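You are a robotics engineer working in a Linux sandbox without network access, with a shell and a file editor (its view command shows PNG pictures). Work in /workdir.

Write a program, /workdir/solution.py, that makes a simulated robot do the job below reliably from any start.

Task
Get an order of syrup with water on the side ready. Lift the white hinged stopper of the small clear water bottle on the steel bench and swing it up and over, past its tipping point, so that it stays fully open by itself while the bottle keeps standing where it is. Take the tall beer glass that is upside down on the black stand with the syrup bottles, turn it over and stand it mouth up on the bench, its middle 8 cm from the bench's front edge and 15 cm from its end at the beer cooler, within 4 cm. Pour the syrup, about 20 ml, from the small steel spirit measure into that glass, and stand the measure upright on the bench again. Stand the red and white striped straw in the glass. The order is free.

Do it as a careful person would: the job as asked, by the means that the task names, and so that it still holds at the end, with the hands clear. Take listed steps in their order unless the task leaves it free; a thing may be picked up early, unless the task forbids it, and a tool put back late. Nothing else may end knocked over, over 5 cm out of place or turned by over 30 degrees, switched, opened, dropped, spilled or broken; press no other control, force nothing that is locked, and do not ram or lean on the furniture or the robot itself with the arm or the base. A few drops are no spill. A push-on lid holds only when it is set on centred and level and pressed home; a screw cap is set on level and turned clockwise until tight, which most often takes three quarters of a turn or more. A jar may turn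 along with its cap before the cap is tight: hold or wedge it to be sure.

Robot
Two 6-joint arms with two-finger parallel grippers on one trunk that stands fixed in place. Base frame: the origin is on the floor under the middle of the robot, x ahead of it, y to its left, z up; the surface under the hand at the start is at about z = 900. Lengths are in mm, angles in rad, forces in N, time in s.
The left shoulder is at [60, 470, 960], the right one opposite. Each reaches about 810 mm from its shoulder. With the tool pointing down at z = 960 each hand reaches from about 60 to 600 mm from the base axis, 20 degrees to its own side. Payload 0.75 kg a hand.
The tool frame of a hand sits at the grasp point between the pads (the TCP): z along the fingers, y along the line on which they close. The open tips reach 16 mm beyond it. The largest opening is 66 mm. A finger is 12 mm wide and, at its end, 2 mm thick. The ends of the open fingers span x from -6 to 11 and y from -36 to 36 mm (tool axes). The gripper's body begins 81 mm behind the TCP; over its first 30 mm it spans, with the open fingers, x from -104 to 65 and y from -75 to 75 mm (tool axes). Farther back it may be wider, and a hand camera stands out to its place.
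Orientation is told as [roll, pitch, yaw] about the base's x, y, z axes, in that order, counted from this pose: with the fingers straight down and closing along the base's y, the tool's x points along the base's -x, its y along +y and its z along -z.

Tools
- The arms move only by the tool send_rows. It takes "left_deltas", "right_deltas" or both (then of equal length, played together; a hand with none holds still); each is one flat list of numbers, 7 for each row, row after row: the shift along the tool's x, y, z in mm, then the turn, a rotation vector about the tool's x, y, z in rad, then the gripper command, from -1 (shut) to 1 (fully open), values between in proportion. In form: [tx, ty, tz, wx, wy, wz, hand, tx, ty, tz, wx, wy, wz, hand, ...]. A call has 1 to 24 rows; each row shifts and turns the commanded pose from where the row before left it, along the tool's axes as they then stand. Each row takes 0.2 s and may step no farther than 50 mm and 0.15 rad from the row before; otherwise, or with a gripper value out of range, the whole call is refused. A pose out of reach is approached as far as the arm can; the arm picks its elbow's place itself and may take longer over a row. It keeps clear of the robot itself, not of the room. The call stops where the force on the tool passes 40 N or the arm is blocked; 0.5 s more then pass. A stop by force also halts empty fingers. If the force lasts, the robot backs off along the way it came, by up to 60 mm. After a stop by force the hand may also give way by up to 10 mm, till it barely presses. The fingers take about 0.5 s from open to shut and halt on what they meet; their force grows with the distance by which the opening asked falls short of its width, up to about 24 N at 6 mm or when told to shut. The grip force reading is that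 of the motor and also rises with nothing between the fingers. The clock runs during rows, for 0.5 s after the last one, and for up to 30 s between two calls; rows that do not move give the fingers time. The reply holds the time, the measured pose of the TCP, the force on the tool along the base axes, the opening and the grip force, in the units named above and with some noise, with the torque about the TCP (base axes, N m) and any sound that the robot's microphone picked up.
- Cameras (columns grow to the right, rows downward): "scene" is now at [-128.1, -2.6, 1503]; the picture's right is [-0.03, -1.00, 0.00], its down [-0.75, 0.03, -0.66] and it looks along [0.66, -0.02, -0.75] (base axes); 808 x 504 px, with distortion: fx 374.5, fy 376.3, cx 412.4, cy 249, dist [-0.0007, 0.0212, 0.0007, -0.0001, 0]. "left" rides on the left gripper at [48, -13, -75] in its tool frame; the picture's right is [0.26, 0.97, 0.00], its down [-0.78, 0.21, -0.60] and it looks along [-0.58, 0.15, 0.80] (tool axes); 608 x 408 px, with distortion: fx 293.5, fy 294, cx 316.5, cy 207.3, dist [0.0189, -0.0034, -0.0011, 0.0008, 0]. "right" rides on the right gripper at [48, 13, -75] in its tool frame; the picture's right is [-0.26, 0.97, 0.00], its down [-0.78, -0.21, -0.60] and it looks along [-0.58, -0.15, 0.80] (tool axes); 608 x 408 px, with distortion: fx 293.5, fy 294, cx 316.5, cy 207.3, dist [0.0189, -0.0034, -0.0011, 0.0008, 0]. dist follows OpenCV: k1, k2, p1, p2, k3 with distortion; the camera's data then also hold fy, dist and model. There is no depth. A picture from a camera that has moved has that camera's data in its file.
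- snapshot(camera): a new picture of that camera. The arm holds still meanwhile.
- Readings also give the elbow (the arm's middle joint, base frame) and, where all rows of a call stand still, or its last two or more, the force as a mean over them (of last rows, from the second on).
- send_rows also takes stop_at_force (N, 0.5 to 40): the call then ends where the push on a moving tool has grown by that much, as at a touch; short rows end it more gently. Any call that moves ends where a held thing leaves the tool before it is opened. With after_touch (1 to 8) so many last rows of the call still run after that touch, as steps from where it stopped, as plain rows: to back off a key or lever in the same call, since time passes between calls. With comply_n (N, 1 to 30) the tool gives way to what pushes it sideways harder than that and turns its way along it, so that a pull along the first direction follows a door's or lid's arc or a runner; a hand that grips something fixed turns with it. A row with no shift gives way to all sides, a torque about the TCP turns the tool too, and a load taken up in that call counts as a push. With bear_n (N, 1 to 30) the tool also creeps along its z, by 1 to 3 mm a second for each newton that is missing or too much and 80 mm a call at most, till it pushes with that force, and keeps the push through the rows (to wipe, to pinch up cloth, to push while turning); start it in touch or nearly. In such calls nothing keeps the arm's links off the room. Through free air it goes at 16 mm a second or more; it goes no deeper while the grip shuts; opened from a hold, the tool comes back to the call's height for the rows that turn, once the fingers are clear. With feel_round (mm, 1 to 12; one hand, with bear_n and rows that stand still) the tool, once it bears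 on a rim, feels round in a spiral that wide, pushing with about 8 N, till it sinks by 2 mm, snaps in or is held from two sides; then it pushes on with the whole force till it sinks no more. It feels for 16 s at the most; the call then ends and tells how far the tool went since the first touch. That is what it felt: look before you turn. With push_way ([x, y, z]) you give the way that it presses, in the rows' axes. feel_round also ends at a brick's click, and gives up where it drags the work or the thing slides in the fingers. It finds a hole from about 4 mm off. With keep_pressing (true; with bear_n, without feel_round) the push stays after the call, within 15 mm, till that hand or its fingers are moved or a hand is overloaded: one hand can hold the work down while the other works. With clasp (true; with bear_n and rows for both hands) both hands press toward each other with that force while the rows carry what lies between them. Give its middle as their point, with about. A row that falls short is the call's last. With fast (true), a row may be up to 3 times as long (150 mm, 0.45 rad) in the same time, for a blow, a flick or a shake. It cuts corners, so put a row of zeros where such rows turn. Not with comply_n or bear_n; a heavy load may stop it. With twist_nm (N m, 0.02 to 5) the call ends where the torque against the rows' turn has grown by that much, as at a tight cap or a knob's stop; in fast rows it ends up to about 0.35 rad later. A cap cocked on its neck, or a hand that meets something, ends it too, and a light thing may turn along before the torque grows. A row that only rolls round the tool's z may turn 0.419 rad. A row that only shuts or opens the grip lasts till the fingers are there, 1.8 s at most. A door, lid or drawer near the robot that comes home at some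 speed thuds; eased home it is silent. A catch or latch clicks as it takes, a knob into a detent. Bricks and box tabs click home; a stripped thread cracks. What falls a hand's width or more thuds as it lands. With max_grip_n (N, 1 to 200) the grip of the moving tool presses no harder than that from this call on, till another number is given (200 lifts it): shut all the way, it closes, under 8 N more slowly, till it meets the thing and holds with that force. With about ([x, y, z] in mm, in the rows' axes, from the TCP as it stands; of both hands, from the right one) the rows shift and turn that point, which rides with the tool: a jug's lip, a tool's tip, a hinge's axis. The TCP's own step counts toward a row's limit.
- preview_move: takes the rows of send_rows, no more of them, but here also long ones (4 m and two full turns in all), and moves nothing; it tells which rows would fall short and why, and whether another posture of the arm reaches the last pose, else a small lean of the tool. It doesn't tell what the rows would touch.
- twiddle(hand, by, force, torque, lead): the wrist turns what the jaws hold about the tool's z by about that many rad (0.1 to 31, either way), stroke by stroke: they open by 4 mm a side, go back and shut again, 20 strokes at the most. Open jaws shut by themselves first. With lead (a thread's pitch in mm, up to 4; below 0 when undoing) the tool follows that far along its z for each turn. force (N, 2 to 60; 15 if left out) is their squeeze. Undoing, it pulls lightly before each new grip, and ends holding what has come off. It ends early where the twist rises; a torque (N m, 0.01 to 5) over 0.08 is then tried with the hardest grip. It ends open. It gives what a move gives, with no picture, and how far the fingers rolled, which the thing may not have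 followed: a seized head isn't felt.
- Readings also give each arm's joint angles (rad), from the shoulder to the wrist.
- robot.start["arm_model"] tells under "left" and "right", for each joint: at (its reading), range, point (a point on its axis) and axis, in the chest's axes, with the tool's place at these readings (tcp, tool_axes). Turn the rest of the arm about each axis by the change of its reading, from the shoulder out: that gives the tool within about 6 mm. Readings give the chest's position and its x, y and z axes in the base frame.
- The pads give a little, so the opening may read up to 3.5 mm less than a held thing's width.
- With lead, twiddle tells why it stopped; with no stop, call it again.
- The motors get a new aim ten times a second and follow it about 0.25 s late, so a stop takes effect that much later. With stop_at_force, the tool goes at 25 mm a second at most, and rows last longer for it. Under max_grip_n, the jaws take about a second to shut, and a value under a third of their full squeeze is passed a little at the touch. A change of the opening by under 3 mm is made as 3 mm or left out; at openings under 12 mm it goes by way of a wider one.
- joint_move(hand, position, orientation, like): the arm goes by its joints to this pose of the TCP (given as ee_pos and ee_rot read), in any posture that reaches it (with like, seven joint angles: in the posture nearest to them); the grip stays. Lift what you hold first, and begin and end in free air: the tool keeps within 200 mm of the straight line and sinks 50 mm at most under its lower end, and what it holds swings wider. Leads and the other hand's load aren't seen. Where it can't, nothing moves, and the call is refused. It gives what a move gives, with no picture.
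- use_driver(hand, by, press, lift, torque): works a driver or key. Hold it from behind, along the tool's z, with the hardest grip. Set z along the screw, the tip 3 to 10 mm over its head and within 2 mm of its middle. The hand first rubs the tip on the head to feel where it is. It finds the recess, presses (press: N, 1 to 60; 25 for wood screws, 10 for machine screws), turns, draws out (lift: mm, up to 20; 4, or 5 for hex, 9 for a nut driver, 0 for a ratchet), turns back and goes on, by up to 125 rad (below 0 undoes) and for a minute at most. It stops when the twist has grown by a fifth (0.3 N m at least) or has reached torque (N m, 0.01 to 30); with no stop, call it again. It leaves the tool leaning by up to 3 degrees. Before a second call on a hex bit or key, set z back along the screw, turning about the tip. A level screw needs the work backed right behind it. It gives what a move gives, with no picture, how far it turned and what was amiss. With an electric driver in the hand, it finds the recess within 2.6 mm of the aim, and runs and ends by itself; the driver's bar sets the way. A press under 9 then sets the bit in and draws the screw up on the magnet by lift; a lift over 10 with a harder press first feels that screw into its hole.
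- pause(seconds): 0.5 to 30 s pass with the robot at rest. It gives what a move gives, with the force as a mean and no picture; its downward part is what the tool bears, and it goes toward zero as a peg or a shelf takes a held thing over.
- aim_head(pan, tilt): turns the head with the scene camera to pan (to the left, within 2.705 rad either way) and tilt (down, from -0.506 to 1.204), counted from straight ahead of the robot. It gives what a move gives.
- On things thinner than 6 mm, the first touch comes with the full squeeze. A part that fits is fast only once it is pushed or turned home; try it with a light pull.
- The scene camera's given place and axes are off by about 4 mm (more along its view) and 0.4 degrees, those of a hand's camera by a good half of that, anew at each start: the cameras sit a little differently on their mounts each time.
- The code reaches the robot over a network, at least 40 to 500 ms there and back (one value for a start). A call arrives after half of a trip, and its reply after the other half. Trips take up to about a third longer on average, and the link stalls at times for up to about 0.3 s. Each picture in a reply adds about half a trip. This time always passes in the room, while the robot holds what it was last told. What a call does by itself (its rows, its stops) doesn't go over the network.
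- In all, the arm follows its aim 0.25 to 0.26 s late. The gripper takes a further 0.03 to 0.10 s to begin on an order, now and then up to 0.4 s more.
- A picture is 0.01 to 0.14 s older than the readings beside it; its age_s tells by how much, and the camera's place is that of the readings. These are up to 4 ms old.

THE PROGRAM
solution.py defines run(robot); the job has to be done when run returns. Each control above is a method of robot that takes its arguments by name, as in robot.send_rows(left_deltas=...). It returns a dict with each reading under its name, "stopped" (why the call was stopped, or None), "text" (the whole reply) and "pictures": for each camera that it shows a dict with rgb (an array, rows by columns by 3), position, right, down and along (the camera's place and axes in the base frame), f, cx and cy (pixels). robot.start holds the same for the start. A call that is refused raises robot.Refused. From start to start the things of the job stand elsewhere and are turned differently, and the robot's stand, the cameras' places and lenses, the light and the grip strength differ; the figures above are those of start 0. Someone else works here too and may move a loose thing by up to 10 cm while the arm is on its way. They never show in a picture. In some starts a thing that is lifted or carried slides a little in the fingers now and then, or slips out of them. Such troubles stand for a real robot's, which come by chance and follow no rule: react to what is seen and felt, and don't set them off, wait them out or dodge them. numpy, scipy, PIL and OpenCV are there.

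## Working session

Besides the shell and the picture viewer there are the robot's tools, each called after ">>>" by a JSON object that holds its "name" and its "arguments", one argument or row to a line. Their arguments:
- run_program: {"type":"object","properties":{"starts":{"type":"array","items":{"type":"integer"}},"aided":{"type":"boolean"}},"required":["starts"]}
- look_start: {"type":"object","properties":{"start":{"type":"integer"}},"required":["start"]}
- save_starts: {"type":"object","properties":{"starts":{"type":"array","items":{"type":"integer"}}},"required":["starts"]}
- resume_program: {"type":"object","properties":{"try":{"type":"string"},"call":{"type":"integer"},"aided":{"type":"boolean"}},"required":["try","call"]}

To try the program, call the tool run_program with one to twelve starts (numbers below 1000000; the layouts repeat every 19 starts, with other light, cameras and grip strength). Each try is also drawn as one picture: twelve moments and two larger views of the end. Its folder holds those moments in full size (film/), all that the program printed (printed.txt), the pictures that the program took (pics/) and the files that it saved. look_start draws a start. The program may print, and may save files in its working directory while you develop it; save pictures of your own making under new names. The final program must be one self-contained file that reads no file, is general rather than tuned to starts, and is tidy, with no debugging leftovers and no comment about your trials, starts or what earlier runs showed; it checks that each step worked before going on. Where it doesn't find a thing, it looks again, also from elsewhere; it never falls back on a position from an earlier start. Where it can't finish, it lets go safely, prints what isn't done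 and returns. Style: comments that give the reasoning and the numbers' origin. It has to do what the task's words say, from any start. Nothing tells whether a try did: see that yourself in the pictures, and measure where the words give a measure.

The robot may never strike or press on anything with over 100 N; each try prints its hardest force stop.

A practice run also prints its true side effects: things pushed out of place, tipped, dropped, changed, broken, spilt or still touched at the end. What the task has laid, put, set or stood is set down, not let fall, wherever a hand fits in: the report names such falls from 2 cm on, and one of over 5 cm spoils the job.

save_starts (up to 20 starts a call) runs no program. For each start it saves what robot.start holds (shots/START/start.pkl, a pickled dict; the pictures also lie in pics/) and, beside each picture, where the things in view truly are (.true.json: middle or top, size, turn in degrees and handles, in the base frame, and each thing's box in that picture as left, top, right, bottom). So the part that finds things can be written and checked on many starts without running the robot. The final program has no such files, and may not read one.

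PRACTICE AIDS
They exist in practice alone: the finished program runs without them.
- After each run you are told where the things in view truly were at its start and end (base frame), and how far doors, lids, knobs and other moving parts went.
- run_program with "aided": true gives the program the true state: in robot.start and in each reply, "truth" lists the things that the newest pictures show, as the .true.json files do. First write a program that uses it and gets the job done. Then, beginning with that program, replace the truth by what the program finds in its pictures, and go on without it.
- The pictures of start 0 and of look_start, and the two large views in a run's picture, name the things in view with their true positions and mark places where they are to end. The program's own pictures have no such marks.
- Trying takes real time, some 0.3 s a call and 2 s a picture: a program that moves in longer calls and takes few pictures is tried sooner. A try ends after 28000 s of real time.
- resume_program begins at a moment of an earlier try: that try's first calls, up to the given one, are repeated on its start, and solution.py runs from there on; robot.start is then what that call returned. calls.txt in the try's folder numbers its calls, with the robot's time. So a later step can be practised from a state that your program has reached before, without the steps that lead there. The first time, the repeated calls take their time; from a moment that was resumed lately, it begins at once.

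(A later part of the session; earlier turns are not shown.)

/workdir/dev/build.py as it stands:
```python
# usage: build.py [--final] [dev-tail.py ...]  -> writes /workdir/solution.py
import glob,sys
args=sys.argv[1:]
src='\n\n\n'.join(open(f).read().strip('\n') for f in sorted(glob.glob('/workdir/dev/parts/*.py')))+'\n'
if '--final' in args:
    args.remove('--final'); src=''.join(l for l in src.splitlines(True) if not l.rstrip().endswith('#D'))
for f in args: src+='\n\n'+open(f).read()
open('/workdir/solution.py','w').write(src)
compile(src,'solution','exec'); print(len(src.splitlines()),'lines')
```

>>> {"name": "run_program", "arguments": {
  "starts": [166,167,168,169,170,171,172,173,174,175,176,177]
}}

```text
start 166: the program ran to its end; ended at 400 s after 191 calls; force stops 0; side effects: none; picture: runs/028_start166/film.png
truly, at the start (base frame, mm): swing stopper middle [448.0, -70.0, 1143.0], turned to 0.0 degrees (shut 0.0, open 125.0); tall beer glass middle [538.0, 401.0, 979.0], turned 75.0 degrees; steel work bench top [620.0, -510.0, 900.0], turned -90.0 degrees; spirit measure middle [466.0, 134.0, 944.0], turned 64.0 degrees; paper straw middle [317.0, -212.0, 903.0], turned -164.0 degrees; black steel stand middle [733.0, 570.0, 450.0], turned -90.0 degrees; water flow lever middle [435.0, 513.0, 1274.0], turned to 80.0 degrees (shut 0.0, open 90.0); faceted tumbler middle [396.0, 551.0, 1021.0], turned -80.0 degrees; paper towel middle [419.0, 588.0, 971.0], its own corners [[346.0, 725.0, 973.0], [346.0, 469.0, 947.0], [492.0, 462.0, 950.0], [492.0, 725.0, 974.0]], 96% lying open; drip tray grid middle [419.0, 601.0, 970.0], turned -90.0 degrees; syrup bottle cap middle [616.0, 381.0, 1206.0], turned -48.0 degrees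; bar spoon middle [535.0, -410.0, 904.0], turned -90.0 degrees; peach syrup bottle middle [616.0, 381.0, 1058.0], turned -48.0 degrees; braided beer hose middle [402.0, 462.0, 768.0]; tongs middle [625.0, -486.0, 915.0], turned -90.0 degrees; bucket bail middle [356.0, 595.0, 771.0], turned to -0.0 degrees (shut 0.0, open 170.0)
truly, at the end (base frame, mm): swing stopper middle [423.0, -70.0, 1088.0], turned to 125.0 degrees (shut 0.0, open 125.0); tall beer glass middle [338.0, 88.0, 979.0], turned -2.0 degrees; spirit measure middle [466.0, 132.0, 944.0], turned 64.0 degrees; paper straw middle [327.0, 81.0, 1010.0], turned -151.0 degrees; black steel stand middle [733.0, 570.0, 450.0], turned -90.0 degrees; small water bottle middle [450.0, -70.0, 1023.0], turned -91.0 degrees; syrup bottle cap middle [616.0, 381.0, 1206.0], turned -48.0 degrees; card reader cancel key middle [555.0, 156.0, 925.0], slid to -0.0 (shut 0.0, open 2.0); card reader zero key middle [557.0, 140.0, 925.0], slid to -0.0 (shut 0.0, open 2.0); card reader seven key middle [571.0, 158.0, 928.0], slid to -0.0 (shut 0.0, open 2.0); card reader enter key middle [559.0, 123.0, 925.0], slid to -0.0 (shut 0.0, open 2.0); chilled water tap handle middle [403.0, 548.0, 1339.0], turned to 0.0 degrees (shut 0.0, open 48.0); card reader eight key middle [573.0, 142.0, 928.0], slid to -0.0 (shut 0.0, open 2.0); peach syrup bottle middle [616.0, 381.0, 1058.0], turned -48.0 degrees; card reader four key middle [587.0, 161.0, 931.0], slid to -0.0 (shut 0.0, open 2.0); faceted tumbler middle [396.0, 551.0, 1021.0], turned -80.0 degrees
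truly, parts that move: swing stopper turns from 0 (shut) to 125 (open) degrees: 0 at the start, 0 to 125 on the way, 125 at the end; water flow lever turns from 0 (shut) to 90 (open) degrees: 80 at the start, 80 to 80 on the way, 80 at the end; bucket bail turns from 0 (shut) to 170 (open) degrees: -0 at the start, -0 to -0 on the way, -0 at the end; chilled water tap handle turns from 0 (shut) to 48 (open) degrees: 0 at the start, 0 to 0 on the way, 0 at the end; card reader enter key slides from 0 (shut) to 2 (open) mm: -0 at the start, -0 to -0 on the way, -0 at the end; top drawer slides from 0 (shut) to 475 (open) mm: 0 at the start, 0 to 0 on the way, 0 at the end; card reader seven key slides from 0 (shut) to 2 (open) mm: -0 at the start, -0 to -0 on the way, -0 at the end; card reader eight key slides from 0 (shut) to 2 (open) mm: -0 at the start, -0 to -0 on the way, -0 at the end
The order is ready.

start 167: the program ran to its end; ended at 440 s after 207 calls; force stops 0; side effects: none; picture: runs/028_start167/film.png
truly, at the start (base frame, mm): swing stopper middle [448.0, -20.0, 1143.0], turned to 0.0 degrees (shut 0.0, open 125.0); tall beer glass middle [538.0, 451.0, 979.0], turned 75.0 degrees; steel work bench top [620.0, -460.0, 900.0], turned -90.0 degrees; spirit measure middle [460.0, 72.0, 944.0], turned 145.0 degrees; paper straw middle [297.0, -19.0, 903.0], turned 76.0 degrees; black steel stand middle [733.0, 620.0, 450.0], turned -90.0 degrees; water flow lever middle [435.0, 563.0, 1274.0], turned to 80.0 degrees (shut 0.0, open 90.0); faceted tumbler middle [396.0, 601.0, 1021.0], turned -80.0 degrees; paper towel middle [419.0, 638.0, 971.0], its own corners [[346.0, 775.0, 973.0], [346.0, 519.0, 947.0], [492.0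, 512.0, 950.0], [492.0, 775.0, 974.0]], 96% lying open; drip tray grid middle [419.0, 651.0, 970.0], turned -90.0 degrees; syrup bottle cap middle [616.0, 431.0, 1206.0], turned -48.0 degrees; peach syrup bottle middle [616.0, 431.0, 1058.0], turned -48.0 degrees; bar spoon middle [535.0, -360.0, 904.0], turned -90.0 degrees; syrup bottle cap middle [701.0, 432.0, 1206.0], turned -28.0 degrees; braided beer hose middle [402.0, 512.0, 768.0]; tongs middle [625.0, -436.0, 915.0], turned -90.0 degrees
truly, at the end (base frame, mm): swing stopper middle [422.0, -21.0, 1088.0], turned to 125.0 degrees (shut 0.0, open 125.0); tall beer glass middle [341.0, 137.0, 979.0], turned -9.0 degrees; spirit measure middle [447.0, 204.0, 944.0], turned 148.0 degrees; paper straw middle [334.0, 131.0, 1009.0], turned 41.0 degrees; black steel stand middle [733.0, 620.0, 450.0], turned -90.0 degrees; small water bottle middle [449.0, -22.0, 1023.0], turned -91.0 degrees; syrup bottle cap middle [616.0, 431.0, 1206.0], turned -48.0 degrees; card reader cancel key middle [555.0, 206.0, 925.0], slid to -0.0 (shut 0.0, open 2.0); card reader zero key middle [557.0, 190.0, 925.0], slid to -0.0 (shut 0.0, open 2.0); card reader seven key middle [571.0, 208.0, 928.0], slid to -0.0 (shut 0.0, open 2.0); card reader enter key middle [559.0, 173.0, 925.0], slid to -0.0 (shut 0.0, open 2.0); card reader eight key middle [573.0, 192.0, 928.0], slid to -0.0 (shut 0.0, open 2.0); chilled water tap handle middle [403.0, 598.0, 1339.0], turned to 0.0 degrees (shut 0.0, open 48.0); card reader four key middle [587.0, 211.0, 931.0], slid to -0.0 (shut 0.0, open 2.0); peach syrup bottle middle [616.0, 431.0, 1058.0], turned -48.0 degrees; card reader nine key middle [576.0, 176.0, 928.0], slid to -0.0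 (shut 0.0, open 2.0)
truly, parts that move: swing stopper turns from 0 (shut) to 125 (open) degrees: 0 at the start, 0 to 125 on the way, 125 at the end; water flow lever turns from 0 (shut) to 90 (open) degrees: 80 at the start, 80 to 80 on the way, 80 at the end; card reader cancel key slides from 0 (shut) to 2 (open) mm: -0 at the start, -0 to -0 on the way, -0 at the end; card reader zero key slides from 0 (shut) to 2 (open) mm: -0 at the start, -0 to -0 on the way, -0 at the end; card reader enter key slides from 0 (shut) to 2 (open) mm: -0 at the start, -0 to -0 on the way, -0 at the end; top drawer slides from 0 (shut) to 475 (open) mm: 0 at the start, 0 to 0 on the way, 0 at the end; card reader seven key slides from 0 (shut) to 2 (open) mm: -0 at the start, -0 to -0 on the way, -0 at the end; card reader eight key slides from 0 (shut) to 2 (open) mm: -0 at the start, -0 to -0 on the way, -0 at the end
The order is ready.

start 168: the program ran to its end; ended at 514 s after 220 calls; force stops 0; side effects: none; picture: runs/028_start168/film.png
truly, at the start (base frame, mm): swing stopper middle [448.0, -20.0, 1143.0], turned to 0.0 degrees (shut 0.0, open 125.0); tall beer glass middle [538.0, 451.0, 979.0], turned 75.0 degrees; steel work bench top [620.0, -460.0, 900.0], turned -90.0 degrees; spirit measure middle [487.0, 111.0, 944.0], turned -135.0 degrees; paper straw middle [297.0, -108.0, 903.0], turned -90.0 degrees; black steel stand middle [733.0, 620.0, 450.0], turned -90.0 degrees; water flow lever middle [435.0, 563.0, 1274.0], turned to 80.0 degrees (shut 0.0, open 90.0); faceted tumbler middle [396.0, 601.0, 1021.0], turned -80.0 degrees; paper towel middle [419.0, 638.0, 971.0], its own corners [[346.0, 775.0, 973.0], [346.0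, 519.0, 947.0], [492.0, 512.0, 950.0], [492.0, 775.0, 974.0]], 96% lying open; drip tray grid middle [419.0, 651.0, 970.0], turned -90.0 degrees; syrup bottle cap middle [616.0, 431.0, 1206.0], turned -48.0 degrees; peach syrup bottle middle [616.0, 431.0, 1058.0], turned -48.0 degrees; bar spoon middle [535.0, -360.0, 904.0], turned -90.0 degrees; syrup bottle cap middle [701.0, 432.0, 1206.0], turned -28.0 degrees; braided beer hose middle [402.0, 512.0, 768.0]; tongs middle [625.0, -436.0, 915.0], turned -90.0 degrees
truly, at the end (base frame, mm): swing stopper middle [422.0, -20.0, 1088.0], turned to 125.0 degrees (shut 0.0, open 125.0); tall beer glass middle [341.0, 137.0, 979.0], turned -5.0 degrees; spirit measure middle [448.0, 201.0, 944.0], turned -135.0 degrees; paper straw middle [336.0, 130.0, 1009.0], turned -135.0 degrees; black steel stand middle [733.0, 620.0, 450.0], turned -90.0 degrees; small water bottle middle [449.0, -21.0, 1023.0], turned -92.0 degrees; syrup bottle cap middle [616.0, 431.0, 1206.0], turned -48.0 degrees; card reader cancel key middle [555.0, 206.0, 925.0], slid to -0.0 (shut 0.0, open 2.0); card reader zero key middle [557.0, 190.0, 925.0], slid to -0.0 (shut 0.0, open 2.0); card reader seven key middle [571.0, 208.0, 928.0], slid to -0.0 (shut 0.0, open 2.0); card reader enter key middle [559.0, 173.0, 925.0], slid to -0.0 (shut 0.0, open 2.0); card reader eight key middle [573.0, 192.0, 928.0], slid to -0.0 (shut 0.0, open 2.0); chilled water tap handle middle [403.0, 598.0, 1339.0], turned to 0.0 degrees (shut 0.0, open 48.0); card reader four key middle [587.0, 211.0, 931.0], slid to -0.0 (shut 0.0, open 2.0); peach syrup bottle middle [616.0, 431.0, 1058.0], turned -48.0 degrees; card reader nine key middle [576.0, 176.0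, 928.0], slid to -0.0 (shut 0.0, open 2.0)
truly, parts that move: swing stopper turns from 0 (shut) to 125 (open) degrees: 0 at the start, 0 to 125 on the way, 125 at the end; water flow lever turns from 0 (shut) to 90 (open) degrees: 80 at the start, 80 to 80 on the way, 80 at the end; chilled water tap handle turns from 0 (shut) to 48 (open) degrees: 0 at the start, 0 to 0 on the way, 0 at the end; beer tap handle turns from 0 (shut) to 48 (open) degrees: 0 at the start, 0 to 0 on the way, 0 at the end; card reader cancel key slides from 0 (shut) to 2 (open) mm: -0 at the start, -0 to -0 on the way, -0 at the end; card reader zero key slides from 0 (shut) to 2 (open) mm: -0 at the start, -0 to -0 on the way, -0 at the end; card reader enter key slides from 0 (shut) to 2 (open) mm: -0 at the start, -0 to -0 on the way, -0 at the end; top drawer slides from 0 (shut) to 475 (open) mm: 0 at the start, 0 to 0 on the way, 0 at the end
The order is ready.

start 169: the program ran to its end; ended at 506 s after 201 calls; force stops 0; side effects: none; picture: runs/028_start169/film.png
truly, at the start (base frame, mm): swing stopper middle [448.0, -20.0, 1143.0], turned to 0.0 degrees (shut 0.0, open 125.0); tall beer glass middle [538.0, 451.0, 979.0], turned 75.0 degrees; steel work bench top [620.0, -460.0, 900.0], turned -90.0 degrees; spirit measure middle [429.0, 73.0, 944.0], turned -54.0 degrees; paper straw middle [335.0, -141.0, 903.0], turned -7.0 degrees; black steel stand middle [733.0, 620.0, 450.0], turned -90.0 degrees; water flow lever middle [435.0, 563.0, 1274.0], turned to 80.0 degrees (shut 0.0, open 90.0); faceted tumbler middle [396.0, 601.0, 1021.0], turned -80.0 degrees; chilled water tap handle middle [403.0, 598.0, 1339.0], turned to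 0.0 degrees (shut 0.0, open 48.0); paper towel middle [419.0, 638.0, 971.0], its own corners [[346.0, 775.0, 973.0], [346.0, 519.0, 947.0], [492.0, 512.0, 950.0], [492.0, 775.0, 974.0]], 96% lying open; drip tray grid middle [419.0, 651.0, 970.0], turned -90.0 degrees; beer tap handle middle [403.0, 683.0, 1345.0], turned to 0.0 degrees (shut 0.0, open 48.0); syrup bottle cap middle [616.0, 431.0, 1206.0], turned -48.0 degrees; peach syrup bottle middle [616.0, 431.0, 1058.0], turned -48.0 degrees; bar spoon middle [535.0, -360.0, 904.0], turned -90.0 degrees; syrup bottle cap middle [701.0, 432.0, 1206.0], turned -28.0 degrees
truly, at the end (base frame, mm): swing stopper middle [423.0, -20.0, 1088.0], turned to 125.0 degrees (shut 0.0, open 125.0); tall beer glass middle [339.0, 136.0, 979.0], turned -5.0 degrees; spirit measure middle [448.0, 206.0, 944.0], turned -43.0 degrees; paper straw middle [329.0, 132.0, 1010.0], turned 31.0 degrees; black steel stand middle [733.0, 620.0, 450.0], turned -90.0 degrees; small water bottle middle [450.0, -21.0, 1023.0], turned -91.0 degrees; syrup bottle cap middle [616.0, 431.0, 1206.0], turned -48.0 degrees; card reader cancel key middle [555.0, 206.0, 925.0], slid to -0.0 (shut 0.0, open 2.0); card reader zero key middle [557.0, 190.0, 925.0], slid to -0.0 (shut 0.0, open 2.0); card reader seven key middle [571.0, 208.0, 928.0], slid to -0.0 (shut 0.0, open 2.0); card reader enter key middle [559.0, 173.0, 925.0], slid to -0.0 (shut 0.0, open 2.0); card reader eight key middle [573.0, 192.0, 928.0], slid to -0.0 (shut 0.0, open 2.0); chilled water tap handle middle [403.0, 598.0, 1339.0], turned to 0.0 degrees (shut 0.0, open 48.0); peach syrup bottle middle [616.0, 431.0, 1058.0], turned -48.0 degrees; card reader four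 key middle [587.0, 211.0, 931.0], slid to -0.0 (shut 0.0, open 2.0); faceted tumbler middle [396.0, 601.0, 1021.0], turned -80.0 degrees
truly, parts that move: swing stopper turns from 0 (shut) to 125 (open) degrees: 0 at the start, 0 to 125 on the way, 125 at the end; water flow lever turns from 0 (shut) to 90 (open) degrees: 80 at the start, 80 to 80 on the way, 80 at the end; chilled water tap handle turns from 0 (shut) to 48 (open) degrees: 0 at the start, 0 to 0 on the way, 0 at the end; beer tap handle turns from 0 (shut) to 48 (open) degrees: 0 at the start, 0 to 0 on the way, 0 at the end; card reader cancel key slides from 0 (shut) to 2 (open) mm: -0 at the start, -0 to -0 on the way, -0 at the end; card reader zero key slides from 0 (shut) to 2 (open) mm: -0 at the start, -0 to -0 on the way, -0 at the end; card reader enter key slides from 0 (shut) to 2 (open) mm: -0 at the start, -0 to -0 on the way, -0 at the end; card reader seven key slides from 0 (shut) to 2 (open) mm: -0 at the start, -0 to -0 on the way, -0 at the end
The order is ready.

start 170: the program ran to its end; ended at 447 s after 217 calls; force stops 0; side effects: none; picture: runs/028_start170/film.png
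truly, at the start (base frame, mm): swing stopper middle [548.0, -20.0, 1143.0], turned to 0.0 degrees (shut 0.0, open 125.0); tall beer glass middle [638.0, 451.0, 979.0], turned 75.0 degrees; steel work bench top [720.0, -460.0, 900.0], turned -90.0 degrees; spirit measure middle [592.0, 154.0, 944.0], turned -38.0 degrees; paper straw middle [420.0, -104.0, 903.0], turned 174.0 degrees; black steel stand middle [834.0, 620.0, 450.0], turned -90.0 degrees; faceted tumbler middle [496.0, 601.0, 1021.0], turned -80.0 degrees; water flow lever middle [535.0, 563.0, 1274.0], turned to 80.0 degrees (shut 0.0, open 90.0); chilled water tap handle middle [503.0, 598.0, 1339.0], turned to 0.0 degrees (shut 0.0, open 48.0); paper towel middle [519.0, 638.0, 971.0], its own corners [[446.0, 775.0, 973.0], [446.0, 519.0, 947.0], [592.0, 512.0, 950.0], [592.0, 775.0, 974.0]], 96% lying open; drip tray grid middle [519.0, 651.0, 970.0], turned -90.0 degrees; beer tap handle middle [503.0, 683.0, 1345.0], turned to 0.0 degrees (shut 0.0, open 48.0); syrup bottle cap middle [716.0, 431.0, 1206.0], turned -48.0 degrees; bar spoon middle [635.0, -360.0, 904.0], turned -90.0 degrees; peach syrup bottle middle [716.0, 431.0, 1058.0], turned -48.0 degrees; braided beer hose middle [502.0, 512.0, 768.0]
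truly, at the end (base frame, mm): swing stopper middle [528.0, -16.0, 1088.0], turned to 125.0 degrees (shut 0.0, open 125.0); tall beer glass middle [441.0, 140.0, 979.0], turned 1.0 degrees; spirit measure middle [548.0, 204.0, 944.0], turned -78.0 degrees; paper straw middle [431.0, 137.0, 1009.0], turned -147.0 degrees; black steel stand middle [834.0, 620.0, 450.0], turned -90.0 degrees; small water bottle middle [555.0, -17.0, 1023.0], turned -93.0 degrees; syrup bottle cap middle [716.0, 431.0, 1206.0], turned -48.0 degrees; card reader cancel key middle [655.0, 206.0, 925.0], slid to -0.0 (shut 0.0, open 2.0); card reader zero key middle [657.0, 190.0, 925.0], slid to -0.0 (shut 0.0, open 2.0); card reader seven key middle [671.0, 208.0, 928.0], slid to -0.0 (shut 0.0, open 2.0); chilled water tap handle middle [503.0, 598.0, 1339.0], turned to 0.0 degrees (shut 0.0, open 48.0); card reader enter key middle [659.0, 173.0, 925.0], slid to -0.0 (shut 0.0, open 2.0); card reader eight key middle [673.0, 192.0, 928.0], slid to -0.0 (shut 0.0, open 2.0); peach syrup bottle middle [716.0, 431.0, 1058.0], turned -48.0 degrees; card reader four key middle [687.0, 211.0, 931.0], slid to -0.0 (shut 0.0, open 2.0); faceted tumbler middle [496.0, 601.0, 1021.0], turned -80.0 degrees
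truly, parts that move: swing stopper turns from 0 (shut) to 125 (open) degrees: 0 at the start, 0 to 125 on the way, 125 at the end; water flow lever turns from 0 (shut) to 90 (open) degrees: 80 at the start, 80 to 80 on the way, 80 at the end; chilled water tap handle turns from 0 (shut) to 48 (open) degrees: 0 at the start, 0 to 0 on the way, 0 at the end; beer tap handle turns from 0 (shut) to 48 (open) degrees: 0 at the start, 0 to 0 on the way, 0 at the end; beer flow lever turns from 0 (shut) to 90 (open) degrees: 80 at the start, 80 to 80 on the way, 80 at the end; card reader cancel key slides from 0 (shut) to 2 (open) mm: -0 at the start, -0 to -0 on the way, -0 at the end; card reader seven key slides from 0 (shut) to 2 (open) mm: -0 at the start, -0 to -0 on the way, -0 at the end; card reader four key slides from 0 (shut) to 2 (open) mm: -0 at the start, -0 to -0 on the way, -0 at the end
Breaking off stand_straw: the straw isn't where it was.
The order is ready.

start 171: the program ran to its end; ended at 504 s after 209 calls; force stops 0; side effects: none; picture: runs/028_start171/film.png
truly, at the start (base frame, mm): swing stopper middle [448.0, -70.0, 1143.0], turned to 0.0 degrees (shut 0.0, open 125.0); tall beer glass middle [538.0, 401.0, 979.0], turned 75.0 degrees; steel work bench top [620.0, -510.0, 900.0], turned -90.0 degrees; spirit measure middle [501.0, 23.0, 944.0], turned -48.0 degrees; paper straw middle [313.0, -32.0, 903.0], turned -31.0 degrees; black steel stand middle [733.0, 570.0, 450.0], turned -90.0 degrees; water flow lever middle [435.0, 513.0, 1274.0], turned to 80.0 degrees (shut 0.0, open 90.0); faceted tumbler middle [396.0, 551.0, 1021.0], turned -80.0 degrees; paper towel middle [419.0, 588.0, 971.0],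 its own corners [[346.0, 725.0, 973.0], [346.0, 469.0, 947.0], [492.0, 462.0, 950.0], [492.0, 725.0, 974.0]], 96% lying open; drip tray grid middle [419.0, 601.0, 970.0], turned -90.0 degrees; syrup bottle cap middle [616.0, 381.0, 1206.0], turned -48.0 degrees; bar spoon middle [535.0, -410.0, 904.0], turned -90.0 degrees; peach syrup bottle middle [616.0, 381.0, 1058.0], turned -48.0 degrees; braided beer hose middle [402.0, 462.0, 768.0]; tongs middle [625.0, -486.0, 915.0], turned -90.0 degrees; bucket bail middle [356.0, 595.0, 771.0], turned to -0.0 degrees (shut 0.0, open 170.0)
truly, at the end (base frame, mm): swing stopper middle [422.0, -70.0, 1088.0], turned to 125.0 degrees (shut 0.0, open 125.0); tall beer glass middle [339.0, 87.0, 979.0], turned -29.0 degrees; spirit measure middle [447.0, 150.0, 944.0], turned -38.0 degrees; paper straw middle [334.0, 96.0, 1010.0], turned -35.0 degrees; black steel stand middle [733.0, 570.0, 450.0], turned -90.0 degrees; small water bottle middle [449.0, -70.0, 1023.0], turned -90.0 degrees; syrup bottle cap middle [616.0, 381.0, 1206.0], turned -48.0 degrees; card reader cancel key middle [555.0, 156.0, 925.0], slid to -0.0 (shut 0.0, open 2.0); card reader zero key middle [557.0, 140.0, 925.0], slid to -0.0 (shut 0.0, open 2.0); card reader seven key middle [571.0, 158.0, 928.0], slid to -0.0 (shut 0.0, open 2.0); card reader enter key middle [559.0, 123.0, 925.0], slid to -0.0 (shut 0.0, open 2.0); card reader eight key middle [573.0, 142.0, 928.0], slid to -0.0 (shut 0.0, open 2.0); chilled water tap handle middle [403.0, 548.0, 1339.0], turned to 0.0 degrees (shut 0.0, open 48.0); peach syrup bottle middle [616.0, 381.0, 1058.0], turned -48.0 degrees; card reader four key middle [587.0, 161.0, 931.0], slid to -0.0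 (shut 0.0, open 2.0); faceted tumbler middle [396.0, 551.0, 1021.0], turned -80.0 degrees
truly, parts that move: swing stopper turns from 0 (shut) to 125 (open) degrees: 0 at the start, 0 to 125 on the way, 125 at the end; water flow lever turns from 0 (shut) to 90 (open) degrees: 80 at the start, 80 to 80 on the way, 80 at the end; bucket bail turns from 0 (shut) to 170 (open) degrees: -0 at the start, -0 to -0 on the way, -0 at the end; chilled water tap handle turns from 0 (shut) to 48 (open) degrees: 0 at the start, 0 to 0 on the way, 0 at the end; beer tap handle turns from 0 (shut) to 48 (open) degrees: 0 at the start, 0 to 0 on the way, 0 at the end; card reader cancel key slides from 0 (shut) to 2 (open) mm: -0 at the start, -0 to -0 on the way, -0 at the end; card reader zero key slides from 0 (shut) to 2 (open) mm: -0 at the start, -0 to -0 on the way, -0 at the end; card reader enter key slides from 0 (shut) to 2 (open) mm: -0 at the start, -0 to -0 on the way, -0 at the end
The order is ready.

start 172: the program ran to its end; ended at 424 s after 177 calls; force stops 0; side effects: none; picture: runs/028_start172/film.png
truly, at the start (base frame, mm): swing stopper middle [448.0, -20.0, 1143.0], turned to 0.0 degrees (shut 0.0, open 125.0); tall beer glass middle [538.0, 451.0, 979.0], turned 75.0 degrees; steel work bench top [620.0, -460.0, 900.0], turned -90.0 degrees; spirit measure middle [461.0, 195.0, 944.0], turned 128.0 degrees; paper straw middle [378.0, -102.0, 903.0], turned 169.0 degrees; black steel stand middle [733.0, 620.0, 450.0], turned -90.0 degrees; water flow lever middle [435.0, 563.0, 1274.0], turned to 80.0 degrees (shut 0.0, open 90.0); faceted tumbler middle [396.0, 601.0, 1021.0], turned -80.0 degrees; chilled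 water tap handle middle [403.0, 598.0, 1339.0], turned to 0.0 degrees (shut 0.0, open 48.0); paper towel middle [419.0, 638.0, 971.0], its own corners [[346.0, 775.0, 973.0], [346.0, 519.0, 947.0], [492.0, 512.0, 950.0], [492.0, 775.0, 974.0]], 96% lying open; drip tray grid middle [419.0, 651.0, 970.0], turned -90.0 degrees; beer tap handle middle [403.0, 683.0, 1345.0], turned to 0.0 degrees (shut 0.0, open 48.0); syrup bottle cap middle [616.0, 431.0, 1206.0], turned -48.0 degrees; peach syrup bottle middle [616.0, 431.0, 1058.0], turned -48.0 degrees; bar spoon middle [535.0, -360.0, 904.0], turned -90.0 degrees; syrup bottle cap middle [701.0, 432.0, 1206.0], turned -28.0 degrees
truly, at the end (base frame, mm): swing stopper middle [423.0, -21.0, 1088.0], turned to 125.0 degrees (shut 0.0, open 125.0); tall beer glass middle [339.0, 137.0, 979.0], turned -5.0 degrees; spirit measure middle [460.0, 193.0, 944.0], turned 128.0 degrees; paper straw middle [330.0, 132.0, 1010.0], turned -141.0 degrees; black steel stand middle [733.0, 620.0, 450.0], turned -90.0 degrees; small water bottle middle [450.0, -21.0, 1023.0], turned -91.0 degrees; syrup bottle cap middle [616.0, 431.0, 1206.0], turned -48.0 degrees; card reader cancel key middle [555.0, 206.0, 925.0], slid to -0.0 (shut 0.0, open 2.0); card reader zero key middle [557.0, 190.0, 925.0], slid to -0.0 (shut 0.0, open 2.0); card reader seven key middle [571.0, 208.0, 928.0], slid to -0.0 (shut 0.0, open 2.0); card reader enter key middle [559.0, 173.0, 925.0], slid to -0.0 (shut 0.0, open 2.0); chilled water tap handle middle [403.0, 598.0, 1339.0], turned to 0.0 degrees (shut 0.0, open 48.0); card reader eight key middle [573.0, 192.0, 928.0], slid to -0.0 (shut 0.0, open 2.0); peach syrup bottle middle [616.0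, 431.0, 1058.0], turned -48.0 degrees; card reader four key middle [587.0, 211.0, 931.0], slid to -0.0 (shut 0.0, open 2.0); faceted tumbler middle [396.0, 601.0, 1021.0], turned -80.0 degrees
truly, parts that move: swing stopper turns from 0 (shut) to 125 (open) degrees: 0 at the start, 0 to 125 on the way, 125 at the end; water flow lever turns from 0 (shut) to 90 (open) degrees: 80 at the start, 80 to 80 on the way, 80 at the end; chilled water tap handle turns from 0 (shut) to 48 (open) degrees: 0 at the start, 0 to 0 on the way, 0 at the end; beer tap handle turns from 0 (shut) to 48 (open) degrees: 0 at the start, 0 to 0 on the way, 0 at the end; card reader zero key slides from 0 (shut) to 2 (open) mm: -0 at the start, -0 to -0 on the way, -0 at the end; card reader enter key slides from 0 (shut) to 2 (open) mm: -0 at the start, -0 to -0 on the way, -0 at the end; card reader seven key slides from 0 (shut) to 2 (open) mm: -0 at the start, -0 to -0 on the way, -0 at the end; top drawer slides from 0 (shut) to 475 (open) mm: 0 at the start, 0 to 0 on the way, 0 at the end
The order is ready.

start 173: the program ran to its end; ended at 418 s after 188 calls; force stops 0; side effects: none; picture: runs/028_start173/film.png
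truly, at the start (base frame, mm): swing stopper middle [448.0, 30.0, 1143.0], turned to 0.0 degrees (shut 0.0, open 125.0); tall beer glass middle [538.0, 501.0, 979.0], turned 75.0 degrees; steel work bench top [620.0, -410.0, 900.0], turned -90.0 degrees; spirit measure middle [441.0, 231.0, 944.0], turned 62.0 degrees; paper straw middle [279.0, -98.0, 903.0], turned 102.0 degrees; black steel stand middle [733.0, 670.0, 450.0], turned -90.0 degrees; faceted tumbler middle [396.0, 651.0, 1021.0], turned -80.0 degrees; paper towel middle [419.0, 688.0, 971.0], its own corners [[346.0, 825.0, 973.0], [346.0, 569.0, 947.0], [492.0, 562.0, 950.0], [492.0, 825.0, 974.0]], 96% lying open; syrup bottle cap middle [616.0, 481.0, 1206.0], turned -48.0 degrees; drip tray grid middle [419.0, 701.0, 970.0], turned -90.0 degrees; peach syrup bottle middle [616.0, 481.0, 1058.0], turned -48.0 degrees; bar spoon middle [535.0, -310.0, 904.0], turned -90.0 degrees; syrup bottle cap middle [701.0, 482.0, 1206.0], turned -28.0 degrees; card reader cancel key middle [555.0, 256.0, 925.0], slid to -0.0 (shut 0.0, open 2.0); card reader seven key middle [571.0, 258.0, 928.0], slid to -0.0 (shut 0.0, open 2.0); card reader zero key middle [557.0, 240.0, 925.0], slid to -0.0 (shut 0.0, open 2.0)
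truly, at the end (base frame, mm): swing stopper middle [422.0, 28.0, 1088.0], turned to 125.0 degrees (shut 0.0, open 125.0); tall beer glass middle [340.0, 186.0, 979.0], turned -5.0 degrees; spirit measure middle [442.0, 231.0, 944.0], turned 65.0 degrees; paper straw middle [332.0, 180.0, 1010.0], turned -137.0 degrees; black steel stand middle [733.0, 670.0, 450.0], turned -90.0 degrees; small water bottle middle [449.0, 28.0, 1023.0], turned -91.0 degrees; syrup bottle cap middle [616.0, 481.0, 1206.0], turned -48.0 degrees; card reader cancel key middle [555.0, 256.0, 925.0], slid to -0.0 (shut 0.0, open 2.0); card reader zero key middle [557.0, 240.0, 925.0], slid to -0.0 (shut 0.0, open 2.0); card reader seven key middle [571.0, 258.0, 928.0], slid to -0.0 (shut 0.0, open 2.0); card reader enter key middle [559.0, 223.0, 925.0], slid to -0.0 (shut 0.0, open 2.0); chilled water tap handle middle [403.0, 648.0, 1339.0], turned to 0.0 degrees (shut 0.0, open 48.0); card reader eight key middle [573.0, 242.0, 928.0], slid to -0.0 (shut 0.0, open 2.0); card reader four key middle [587.0, 261.0, 931.0], slid to -0.0 (shut 0.0, open 2.0); peach syrup bottle middle [616.0, 481.0, 1058.0], turned -48.0 degrees; card reader nine key middle [576.0, 226.0, 928.0], slid to -0.0 (shut 0.0, open 2.0)
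truly, parts that move: swing stopper turns from 0 (shut) to 125 (open) degrees: 0 at the start, 0 to 125 on the way, 125 at the end; card reader cancel key slides from 0 (shut) to 2 (open) mm: -0 at the start, -0 to -0 on the way, -0 at the end; card reader seven key slides from 0 (shut) to 2 (open) mm: -0 at the start, -0 to -0 on the way, -0 at the end; card reader zero key slides from 0 (shut) to 2 (open) mm: -0 at the start, -0 to -0 on the way, -0 at the end; card reader enter key slides from 0 (shut) to 2 (open) mm: -0 at the start, -0 to -0 on the way, -0 at the end; card reader eight key slides from 0 (shut) to 2 (open) mm: -0 at the start, -0 to -0 on the way, -0 at the end; kitchen scale tare button slides from 0 (shut) to 2 (open) mm: -0 at the start, -0 to -0 on the way, -0 at the end; card reader four key slides from 0 (shut) to 2 (open) mm: -0 at the start, -0 to -0 on the way, -0 at the end
The order is ready.

start 174: the program ran to its end; ended at 272 s after 130 calls; force stops 0; side effects: none; picture: runs/028_start174/film.png
truly, at the start (base frame, mm): swing stopper middle [498.0, 30.0, 1143.0], turned to 0.0 degrees (shut 0.0, open 125.0); tall beer glass middle [588.0, 501.0, 979.0], turned 75.0 degrees; steel work bench top [670.0, -410.0, 900.0], turned -90.0 degrees; spirit measure middle [535.0, 261.0, 944.0], turned -91.0 degrees; paper straw middle [431.0, -44.0, 903.0], turned -7.0 degrees; black steel stand middle [784.0, 670.0, 450.0], turned -90.0 degrees; water flow lever middle [485.0, 613.0, 1274.0], turned to 80.0 degrees (shut 0.0, open 90.0); faceted tumbler middle [446.0, 651.0, 1021.0], turned -80.0 degrees; chilled water tap handle middle [453.0, 648.0, 1339.0], turned to 0.0 degrees (shut 0.0, open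 48.0); paper towel middle [469.0, 688.0, 971.0], its own corners [[396.0, 825.0, 973.0], [396.0, 569.0, 947.0], [542.0, 562.0, 950.0], [542.0, 825.0, 974.0]], 96% lying open; drip tray grid middle [469.0, 701.0, 970.0], turned -90.0 degrees; syrup bottle cap middle [666.0, 481.0, 1206.0], turned -48.0 degrees; peach syrup bottle middle [666.0, 481.0, 1058.0], turned -48.0 degrees; bar spoon middle [585.0, -310.0, 904.0], turned -90.0 degrees; braided beer hose middle [452.0, 562.0, 768.0]; card reader cancel key middle [605.0, 256.0, 925.0], slid to -0.0 (shut 0.0, open 2.0)
truly, at the end (base frame, mm): swing stopper middle [467.0, 35.0, 1090.0], turned to 120.0 degrees (shut 0.0, open 125.0); tall beer glass middle [588.0, 501.0, 979.0], turned 75.0 degrees; spirit measure middle [535.0, 261.0, 944.0], turned -91.0 degrees; paper straw middle [431.0, -44.0, 903.0], turned -7.0 degrees; black steel stand middle [784.0, 670.0, 450.0], turned -90.0 degrees; small water bottle middle [495.0, 31.0, 1023.0], turned -99.0 degrees; syrup bottle cap middle [666.0, 481.0, 1206.0], turned -48.0 degrees; card reader cancel key middle [605.0, 256.0, 925.0], slid to -0.0 (shut 0.0, open 2.0); card reader zero key middle [607.0, 240.0, 925.0], slid to -0.0 (shut 0.0, open 2.0); card reader seven key middle [621.0, 258.0, 928.0], slid to -0.0 (shut 0.0, open 2.0); card reader enter key middle [609.0, 223.0, 925.0], slid to -0.0 (shut 0.0, open 2.0); card reader eight key middle [623.0, 242.0, 928.0], slid to -0.0 (shut 0.0, open 2.0); chilled water tap handle middle [453.0, 648.0, 1339.0], turned to 0.0 degrees (shut 0.0, open 48.0); card reader four key middle [637.0, 261.0, 931.0], slid to -0.0 (shut 0.0, open 2.0); peach syrup bottle middle [666.0, 481.0, 1058.0], turned -48.0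 degrees; faceted tumbler middle [446.0, 651.0, 1021.0], turned -80.0 degrees
truly, parts that move: swing stopper turns from 0 (shut) to 125 (open) degrees: 0 at the start, 0 to 125 on the way, 120 at the end; water flow lever turns from 0 (shut) to 90 (open) degrees: 80 at the start, 80 to 80 on the way, 80 at the end; chilled water tap handle turns from 0 (shut) to 48 (open) degrees: 0 at the start, 0 to 0 on the way, 0 at the end; card reader cancel key slides from 0 (shut) to 2 (open) mm: -0 at the start, -0 to -0 on the way, -0 at the end; beer tap handle turns from 0 (shut) to 48 (open) degrees: 0 at the start, 0 to 0 on the way, 0 at the end; card reader zero key slides from 0 (shut) to 2 (open) mm: -0 at the start, -0 to -0 on the way, -0 at the end; card reader enter key slides from 0 (shut) to 2 (open) mm: -0 at the start, -0 to -0 on the way, -0 at the end; card reader seven key slides from 0 (shut) to 2 (open) mm: -0 at the start, -0 to -0 on the way, -0 at the end
Breaking off stand_glass: there is no clear way to take the glass.
Breaking off stand_glass: there is no clear way to take the glass.
Breaking off stand_glass: there is no clear way to take the glass.
Breaking off stand_glass: there is no clear way to take the glass.
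Breaking off stand_glass: there is no clear way to take the glass.
Not done: the glass stands mouth up in its place; the syrup is in the glass; the straw stands in the glass.

start 175: the program ran to its end; ended at 500 s after 185 calls; force stops 0; side effects: none; picture: runs/028_start175/film.png
truly, at the start (base frame, mm): swing stopper middle [448.0, -20.0, 1143.0], turned to 0.0 degrees (shut 0.0, open 125.0); tall beer glass middle [538.0, 451.0, 979.0], turned 75.0 degrees; steel work bench top [620.0, -460.0, 900.0], turned -90.0 degrees; spirit measure middle [435.0, 143.0, 944.0], turned -109.0 degrees; paper straw middle [323.0, -140.0, 903.0], turned 12.0 degrees; black steel stand middle [733.0, 620.0, 450.0], turned -90.0 degrees; faceted tumbler middle [396.0, 601.0, 1021.0], turned -80.0 degrees; paper towel middle [419.0, 638.0, 971.0], its own corners [[346.0, 775.0, 973.0], [346.0, 519.0, 947.0], [492.0, 512.0, 950.0], [492.0, 775.0, 974.0]], 96% lying open; drip tray grid middle [419.0, 651.0, 970.0], turned -90.0 degrees; syrup bottle cap middle [616.0, 431.0, 1206.0], turned -48.0 degrees; peach syrup bottle middle [616.0, 431.0, 1058.0], turned -48.0 degrees; bar spoon middle [535.0, -360.0, 904.0], turned -90.0 degrees; syrup bottle cap middle [701.0, 432.0, 1206.0], turned -28.0 degrees; braided beer hose middle [402.0, 512.0, 768.0]; tongs middle [625.0, -436.0, 915.0], turned -90.0 degrees; strawberry syrup bottle middle [701.0, 432.0, 1058.0], turned -28.0 degrees
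truly, at the end (base frame, mm): swing stopper middle [423.0, -21.0, 1088.0], turned to 125.0 degrees (shut 0.0, open 125.0); tall beer glass middle [351.0, 136.0, 979.0], turned -23.0 degrees; spirit measure middle [446.0, 206.0, 944.0], turned -84.0 degrees; paper straw middle [342.0, 130.0, 1010.0], turned 29.0 degrees; black steel stand middle [733.0, 620.0, 450.0], turned -90.0 degrees; small water bottle middle [450.0, -21.0, 1023.0], turned -91.0 degrees; syrup bottle cap middle [616.0, 431.0, 1206.0], turned -48.0 degrees; card reader cancel key middle [555.0, 206.0, 925.0], slid to -0.0 (shut 0.0, open 2.0); card reader zero key middle [557.0, 190.0, 925.0], slid to -0.0 (shut 0.0, open 2.0); card reader seven key middle [571.0, 208.0, 928.0], slid to -0.0 (shut 0.0, open 2.0); card reader enter key middle [559.0, 173.0, 925.0], slid to -0.0 (shut 0.0, open 2.0); card reader eight key middle [573.0, 192.0, 928.0], slid to -0.0 (shut 0.0, open 2.0); chilled water tap handle middle [403.0, 598.0, 1339.0], turned to 0.0 degrees (shut 0.0, open 48.0); card reader four key middle [587.0, 211.0, 931.0], slid to -0.0 (shut 0.0, open 2.0); peach syrup bottle middle [616.0, 431.0, 1058.0], turned -48.0 degrees; card reader nine key middle [576.0, 176.0, 928.0], slid to -0.0 (shut 0.0, open 2.0)
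truly, parts that move: swing stopper turns from 0 (shut) to 125 (open) degrees: 0 at the start, 0 to 125 on the way, 125 at the end; card reader cancel key slides from 0 (shut) to 2 (open) mm: -0 at the start, -0 to -0 on the way, -0 at the end; card reader zero key slides from 0 (shut) to 2 (open) mm: -0 at the start, -0 to -0 on the way, -0 at the end; card reader enter key slides from 0 (shut) to 2 (open) mm: -0 at the start, -0 to -0 on the way, -0 at the end; card reader seven key slides from 0 (shut) to 2 (open) mm: -0 at the start, -0 to -0 on the way, -0 at the end; card reader eight key slides from 0 (shut) to 2 (open) mm: -0 at the start, -0 to -0 on the way, -0 at the end; top drawer slides from 0 (shut) to 475 (open) mm: 0 at the start, 0 to 0 on the way, 0 at the end; card reader four key slides from 0 (shut) to 2 (open) mm: -0 at the start, -0 to -0 on the way, -0 at the end
The order is ready.

start 176: the program ran to its end; ended at 473 s after 206 calls; force stops 0; side effects: none; picture: runs/028_start176/film.png
truly, at the start (base frame, mm): swing stopper middle [448.0, -20.0, 1143.0], turned to 0.0 degrees (shut 0.0, open 125.0); tall beer glass middle [538.0, 451.0, 979.0], turned 75.0 degrees; steel work bench top [620.0, -460.0, 900.0], turned -90.0 degrees; spirit measure middle [338.0, 64.0, 944.0], turned 94.0 degrees; paper straw middle [322.0, -163.0, 903.0], turned -11.0 degrees; black steel stand middle [733.0, 620.0, 450.0], turned -90.0 degrees; water flow lever middle [435.0, 563.0, 1274.0], turned to 80.0 degrees (shut 0.0, open 90.0); faceted tumbler middle [396.0, 601.0, 1021.0], turned -80.0 degrees; paper towel middle [419.0, 638.0, 971.0], its own corners [[346.0, 775.0, 973.0], [346.0, 519.0, 947.0], [492.0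, 512.0, 950.0], [492.0, 775.0, 974.0]], 96% lying open; drip tray grid middle [419.0, 651.0, 970.0], turned -90.0 degrees; syrup bottle cap middle [616.0, 431.0, 1206.0], turned -48.0 degrees; peach syrup bottle middle [616.0, 431.0, 1058.0], turned -48.0 degrees; bar spoon middle [535.0, -360.0, 904.0], turned -90.0 degrees; syrup bottle cap middle [701.0, 432.0, 1206.0], turned -28.0 degrees; braided beer hose middle [402.0, 512.0, 768.0]; tongs middle [625.0, -436.0, 915.0], turned -90.0 degrees
truly, at the end (base frame, mm): swing stopper middle [423.0, -20.0, 1088.0], turned to 125.0 degrees (shut 0.0, open 125.0); tall beer glass middle [338.0, 136.0, 979.0], turned -5.0 degrees; spirit measure middle [450.0, 203.0, 944.0], turned 134.0 degrees; paper straw middle [327.0, 132.0, 1010.0], turned 31.0 degrees; black steel stand middle [733.0, 620.0, 450.0], turned -90.0 degrees; small water bottle middle [450.0, -21.0, 1023.0], turned -91.0 degrees; syrup bottle cap middle [616.0, 431.0, 1206.0], turned -48.0 degrees; card reader cancel key middle [555.0, 206.0, 925.0], slid to -0.0 (shut 0.0, open 2.0); card reader zero key middle [557.0, 190.0, 925.0], slid to -0.0 (shut 0.0, open 2.0); card reader seven key middle [571.0, 208.0, 928.0], slid to -0.0 (shut 0.0, open 2.0); card reader enter key middle [559.0, 173.0, 925.0], slid to -0.0 (shut 0.0, open 2.0); chilled water tap handle middle [403.0, 598.0, 1339.0], turned to 0.0 degrees (shut 0.0, open 48.0); card reader eight key middle [573.0, 192.0, 928.0], slid to -0.0 (shut 0.0, open 2.0); peach syrup bottle middle [616.0, 431.0, 1058.0], turned -48.0 degrees; card reader four key middle [587.0, 211.0, 931.0], slid to -0.0 (shut 0.0, open 2.0); faceted tumbler middle [396.0, 601.0, 1021.0], turned -80.0 degrees
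truly, parts that move: swing stopper turns from 0 (shut) to 125 (open) degrees: 0 at the start, 0 to 125 on the way, 125 at the end; water flow lever turns from 0 (shut) to 90 (open) degrees: 80 at the start, 80 to 80 on the way, 80 at the end; chilled water tap handle turns from 0 (shut) to 48 (open) degrees: 0 at the start, 0 to 0 on the way, 0 at the end; beer tap handle turns from 0 (shut) to 48 (open) degrees: 0 at the start, 0 to 0 on the way, 0 at the end; card reader cancel key slides from 0 (shut) to 2 (open) mm: -0 at the start, -0 to -0 on the way, -0 at the end; card reader zero key slides from 0 (shut) to 2 (open) mm: -0 at the start, -0 to -0 on the way, -0 at the end; top drawer slides from 0 (shut) to 475 (open) mm: 0 at the start, 0 to 0 on the way, 0 at the end; card reader enter key slides from 0 (shut) to 2 (open) mm: -0 at the start, -0 to -0 on the way, -0 at the end
The order is ready.

start 177: the program ran to its end; ended at 400 s after 183 calls; force stops 0; side effects: none; picture: runs/028_start177/film.png
truly, at the start (base frame, mm): swing stopper middle [448.0, -20.0, 1143.0], turned to 0.0 degrees (shut 0.0, open 125.0); tall beer glass middle [538.0, 451.0, 979.0], turned 75.0 degrees; steel work bench top [620.0, -460.0, 900.0], turned -90.0 degrees; spirit measure middle [486.0, 144.0, 944.0], turned 93.0 degrees; paper straw middle [325.0, 38.0, 903.0], turned 8.0 degrees; black steel stand middle [733.0, 620.0, 450.0], turned -90.0 degrees; water flow lever middle [435.0, 563.0, 1274.0], turned to 80.0 degrees (shut 0.0, open 90.0); faceted tumbler middle [396.0, 601.0, 1021.0], turned -80.0 degrees; chilled water tap handle middle [403.0, 598.0, 1339.0], turned to 0.0 degrees (shut 0.0, open 48.0); paper towel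 middle [419.0, 638.0, 971.0], its own corners [[346.0, 775.0, 973.0], [346.0, 519.0, 947.0], [492.0, 512.0, 950.0], [492.0, 775.0, 974.0]], 96% lying open; drip tray grid middle [419.0, 651.0, 970.0], turned -90.0 degrees; syrup bottle cap middle [616.0, 431.0, 1206.0], turned -48.0 degrees; peach syrup bottle middle [616.0, 431.0, 1058.0], turned -48.0 degrees; bar spoon middle [535.0, -360.0, 904.0], turned -90.0 degrees; syrup bottle cap middle [701.0, 432.0, 1206.0], turned -28.0 degrees; braided beer hose middle [402.0, 512.0, 768.0]
truly, at the end (base frame, mm): swing stopper middle [419.0, -24.0, 1088.0], turned to 125.0 degrees (shut 0.0, open 125.0); tall beer glass middle [338.0, 137.0, 979.0], turned -11.0 degrees; spirit measure middle [445.0, 203.0, 944.0], turned 91.0 degrees; paper straw middle [330.0, 132.0, 1009.0], turned 27.0 degrees; black steel stand middle [733.0, 620.0, 450.0], turned -90.0 degrees; small water bottle middle [446.0, -25.0, 1023.0], turned -92.0 degrees; syrup bottle cap middle [616.0, 431.0, 1206.0], turned -48.0 degrees; card reader cancel key middle [555.0, 206.0, 925.0], slid to -0.0 (shut 0.0, open 2.0); card reader zero key middle [557.0, 190.0, 925.0], slid to -0.0 (shut 0.0, open 2.0); card reader seven key middle [571.0, 208.0, 928.0], slid to -0.0 (shut 0.0, open 2.0); card reader enter key middle [559.0, 173.0, 925.0], slid to -0.0 (shut 0.0, open 2.0); card reader eight key middle [573.0, 192.0, 928.0], slid to -0.0 (shut 0.0, open 2.0); chilled water tap handle middle [403.0, 598.0, 1339.0], turned to 0.0 degrees (shut 0.0, open 48.0); card reader four key middle [587.0, 211.0, 931.0], slid to -0.0 (shut 0.0, open 2.0); peach syrup bottle middle [616.0, 431.0, 1058.0], turned -48.0 degrees; card reader nine key middle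 [576.0, 176.0, 928.0], slid to -0.0 (shut 0.0, open 2.0)
truly, parts that move: swing stopper turns from 0 (shut) to 125 (open) degrees: 0 at the start, 0 to 125 on the way, 125 at the end; water flow lever turns from 0 (shut) to 90 (open) degrees: 80 at the start, 80 to 80 on the way, 80 at the end; chilled water tap handle turns from 0 (shut) to 48 (open) degrees: 0 at the start, 0 to 0 on the way, 0 at the end; card reader cancel key slides from 0 (shut) to 2 (open) mm: -0 at the start, -0 to -0 on the way, -0 at the end; card reader zero key slides from 0 (shut) to 2 (open) mm: -0 at the start, -0 to -0 on the way, -0 at the end; card reader seven key slides from 0 (shut) to 2 (open) mm: -0 at the start, -0 to -0 on the way, -0 at the end; top drawer slides from 0 (shut) to 475 (open) mm: 0 at the start, 0 to 0 on the way, 0 at the end; card reader eight key slides from 0 (shut) to 2 (open) mm: -0 at the start, -0 to -0 on the way, -0 at the end
The order is ready.
```

```bash
cd /workdir/dev; cmp ../solution.py final_a.py && echo same; python3 build.py logger.py; ls ../runs/028_start174/pics | grep png | tr '\n' ' '
```

```text
same
1935 lines
000_left.png 000_right.png 000_scene.png 002_scene.png 005_left.png 008_left.png 011_left.png 014_left.png 017_left.png 021_left.png 026_right.png 030_right.png 033_right.png 035_right.png 039_right.png 045_scene.png 046_left.png 047_right.png 054_scene.png 055_right.png 060_scene.png 061_right.png 086_scene.png 087_left.png 088_right.png 092_left.png 100_scene.png 101_left.png 102_right.png 105_left.png 114_scene.png 115_left.png 116_right.png 119_left.png 127_scene.png 128_left.png 129_right.png 132_left.png 140_scene.png 141_left.png 142_right.png 145_left.png 153_scene.png 154_left.png 155_right.png 
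```

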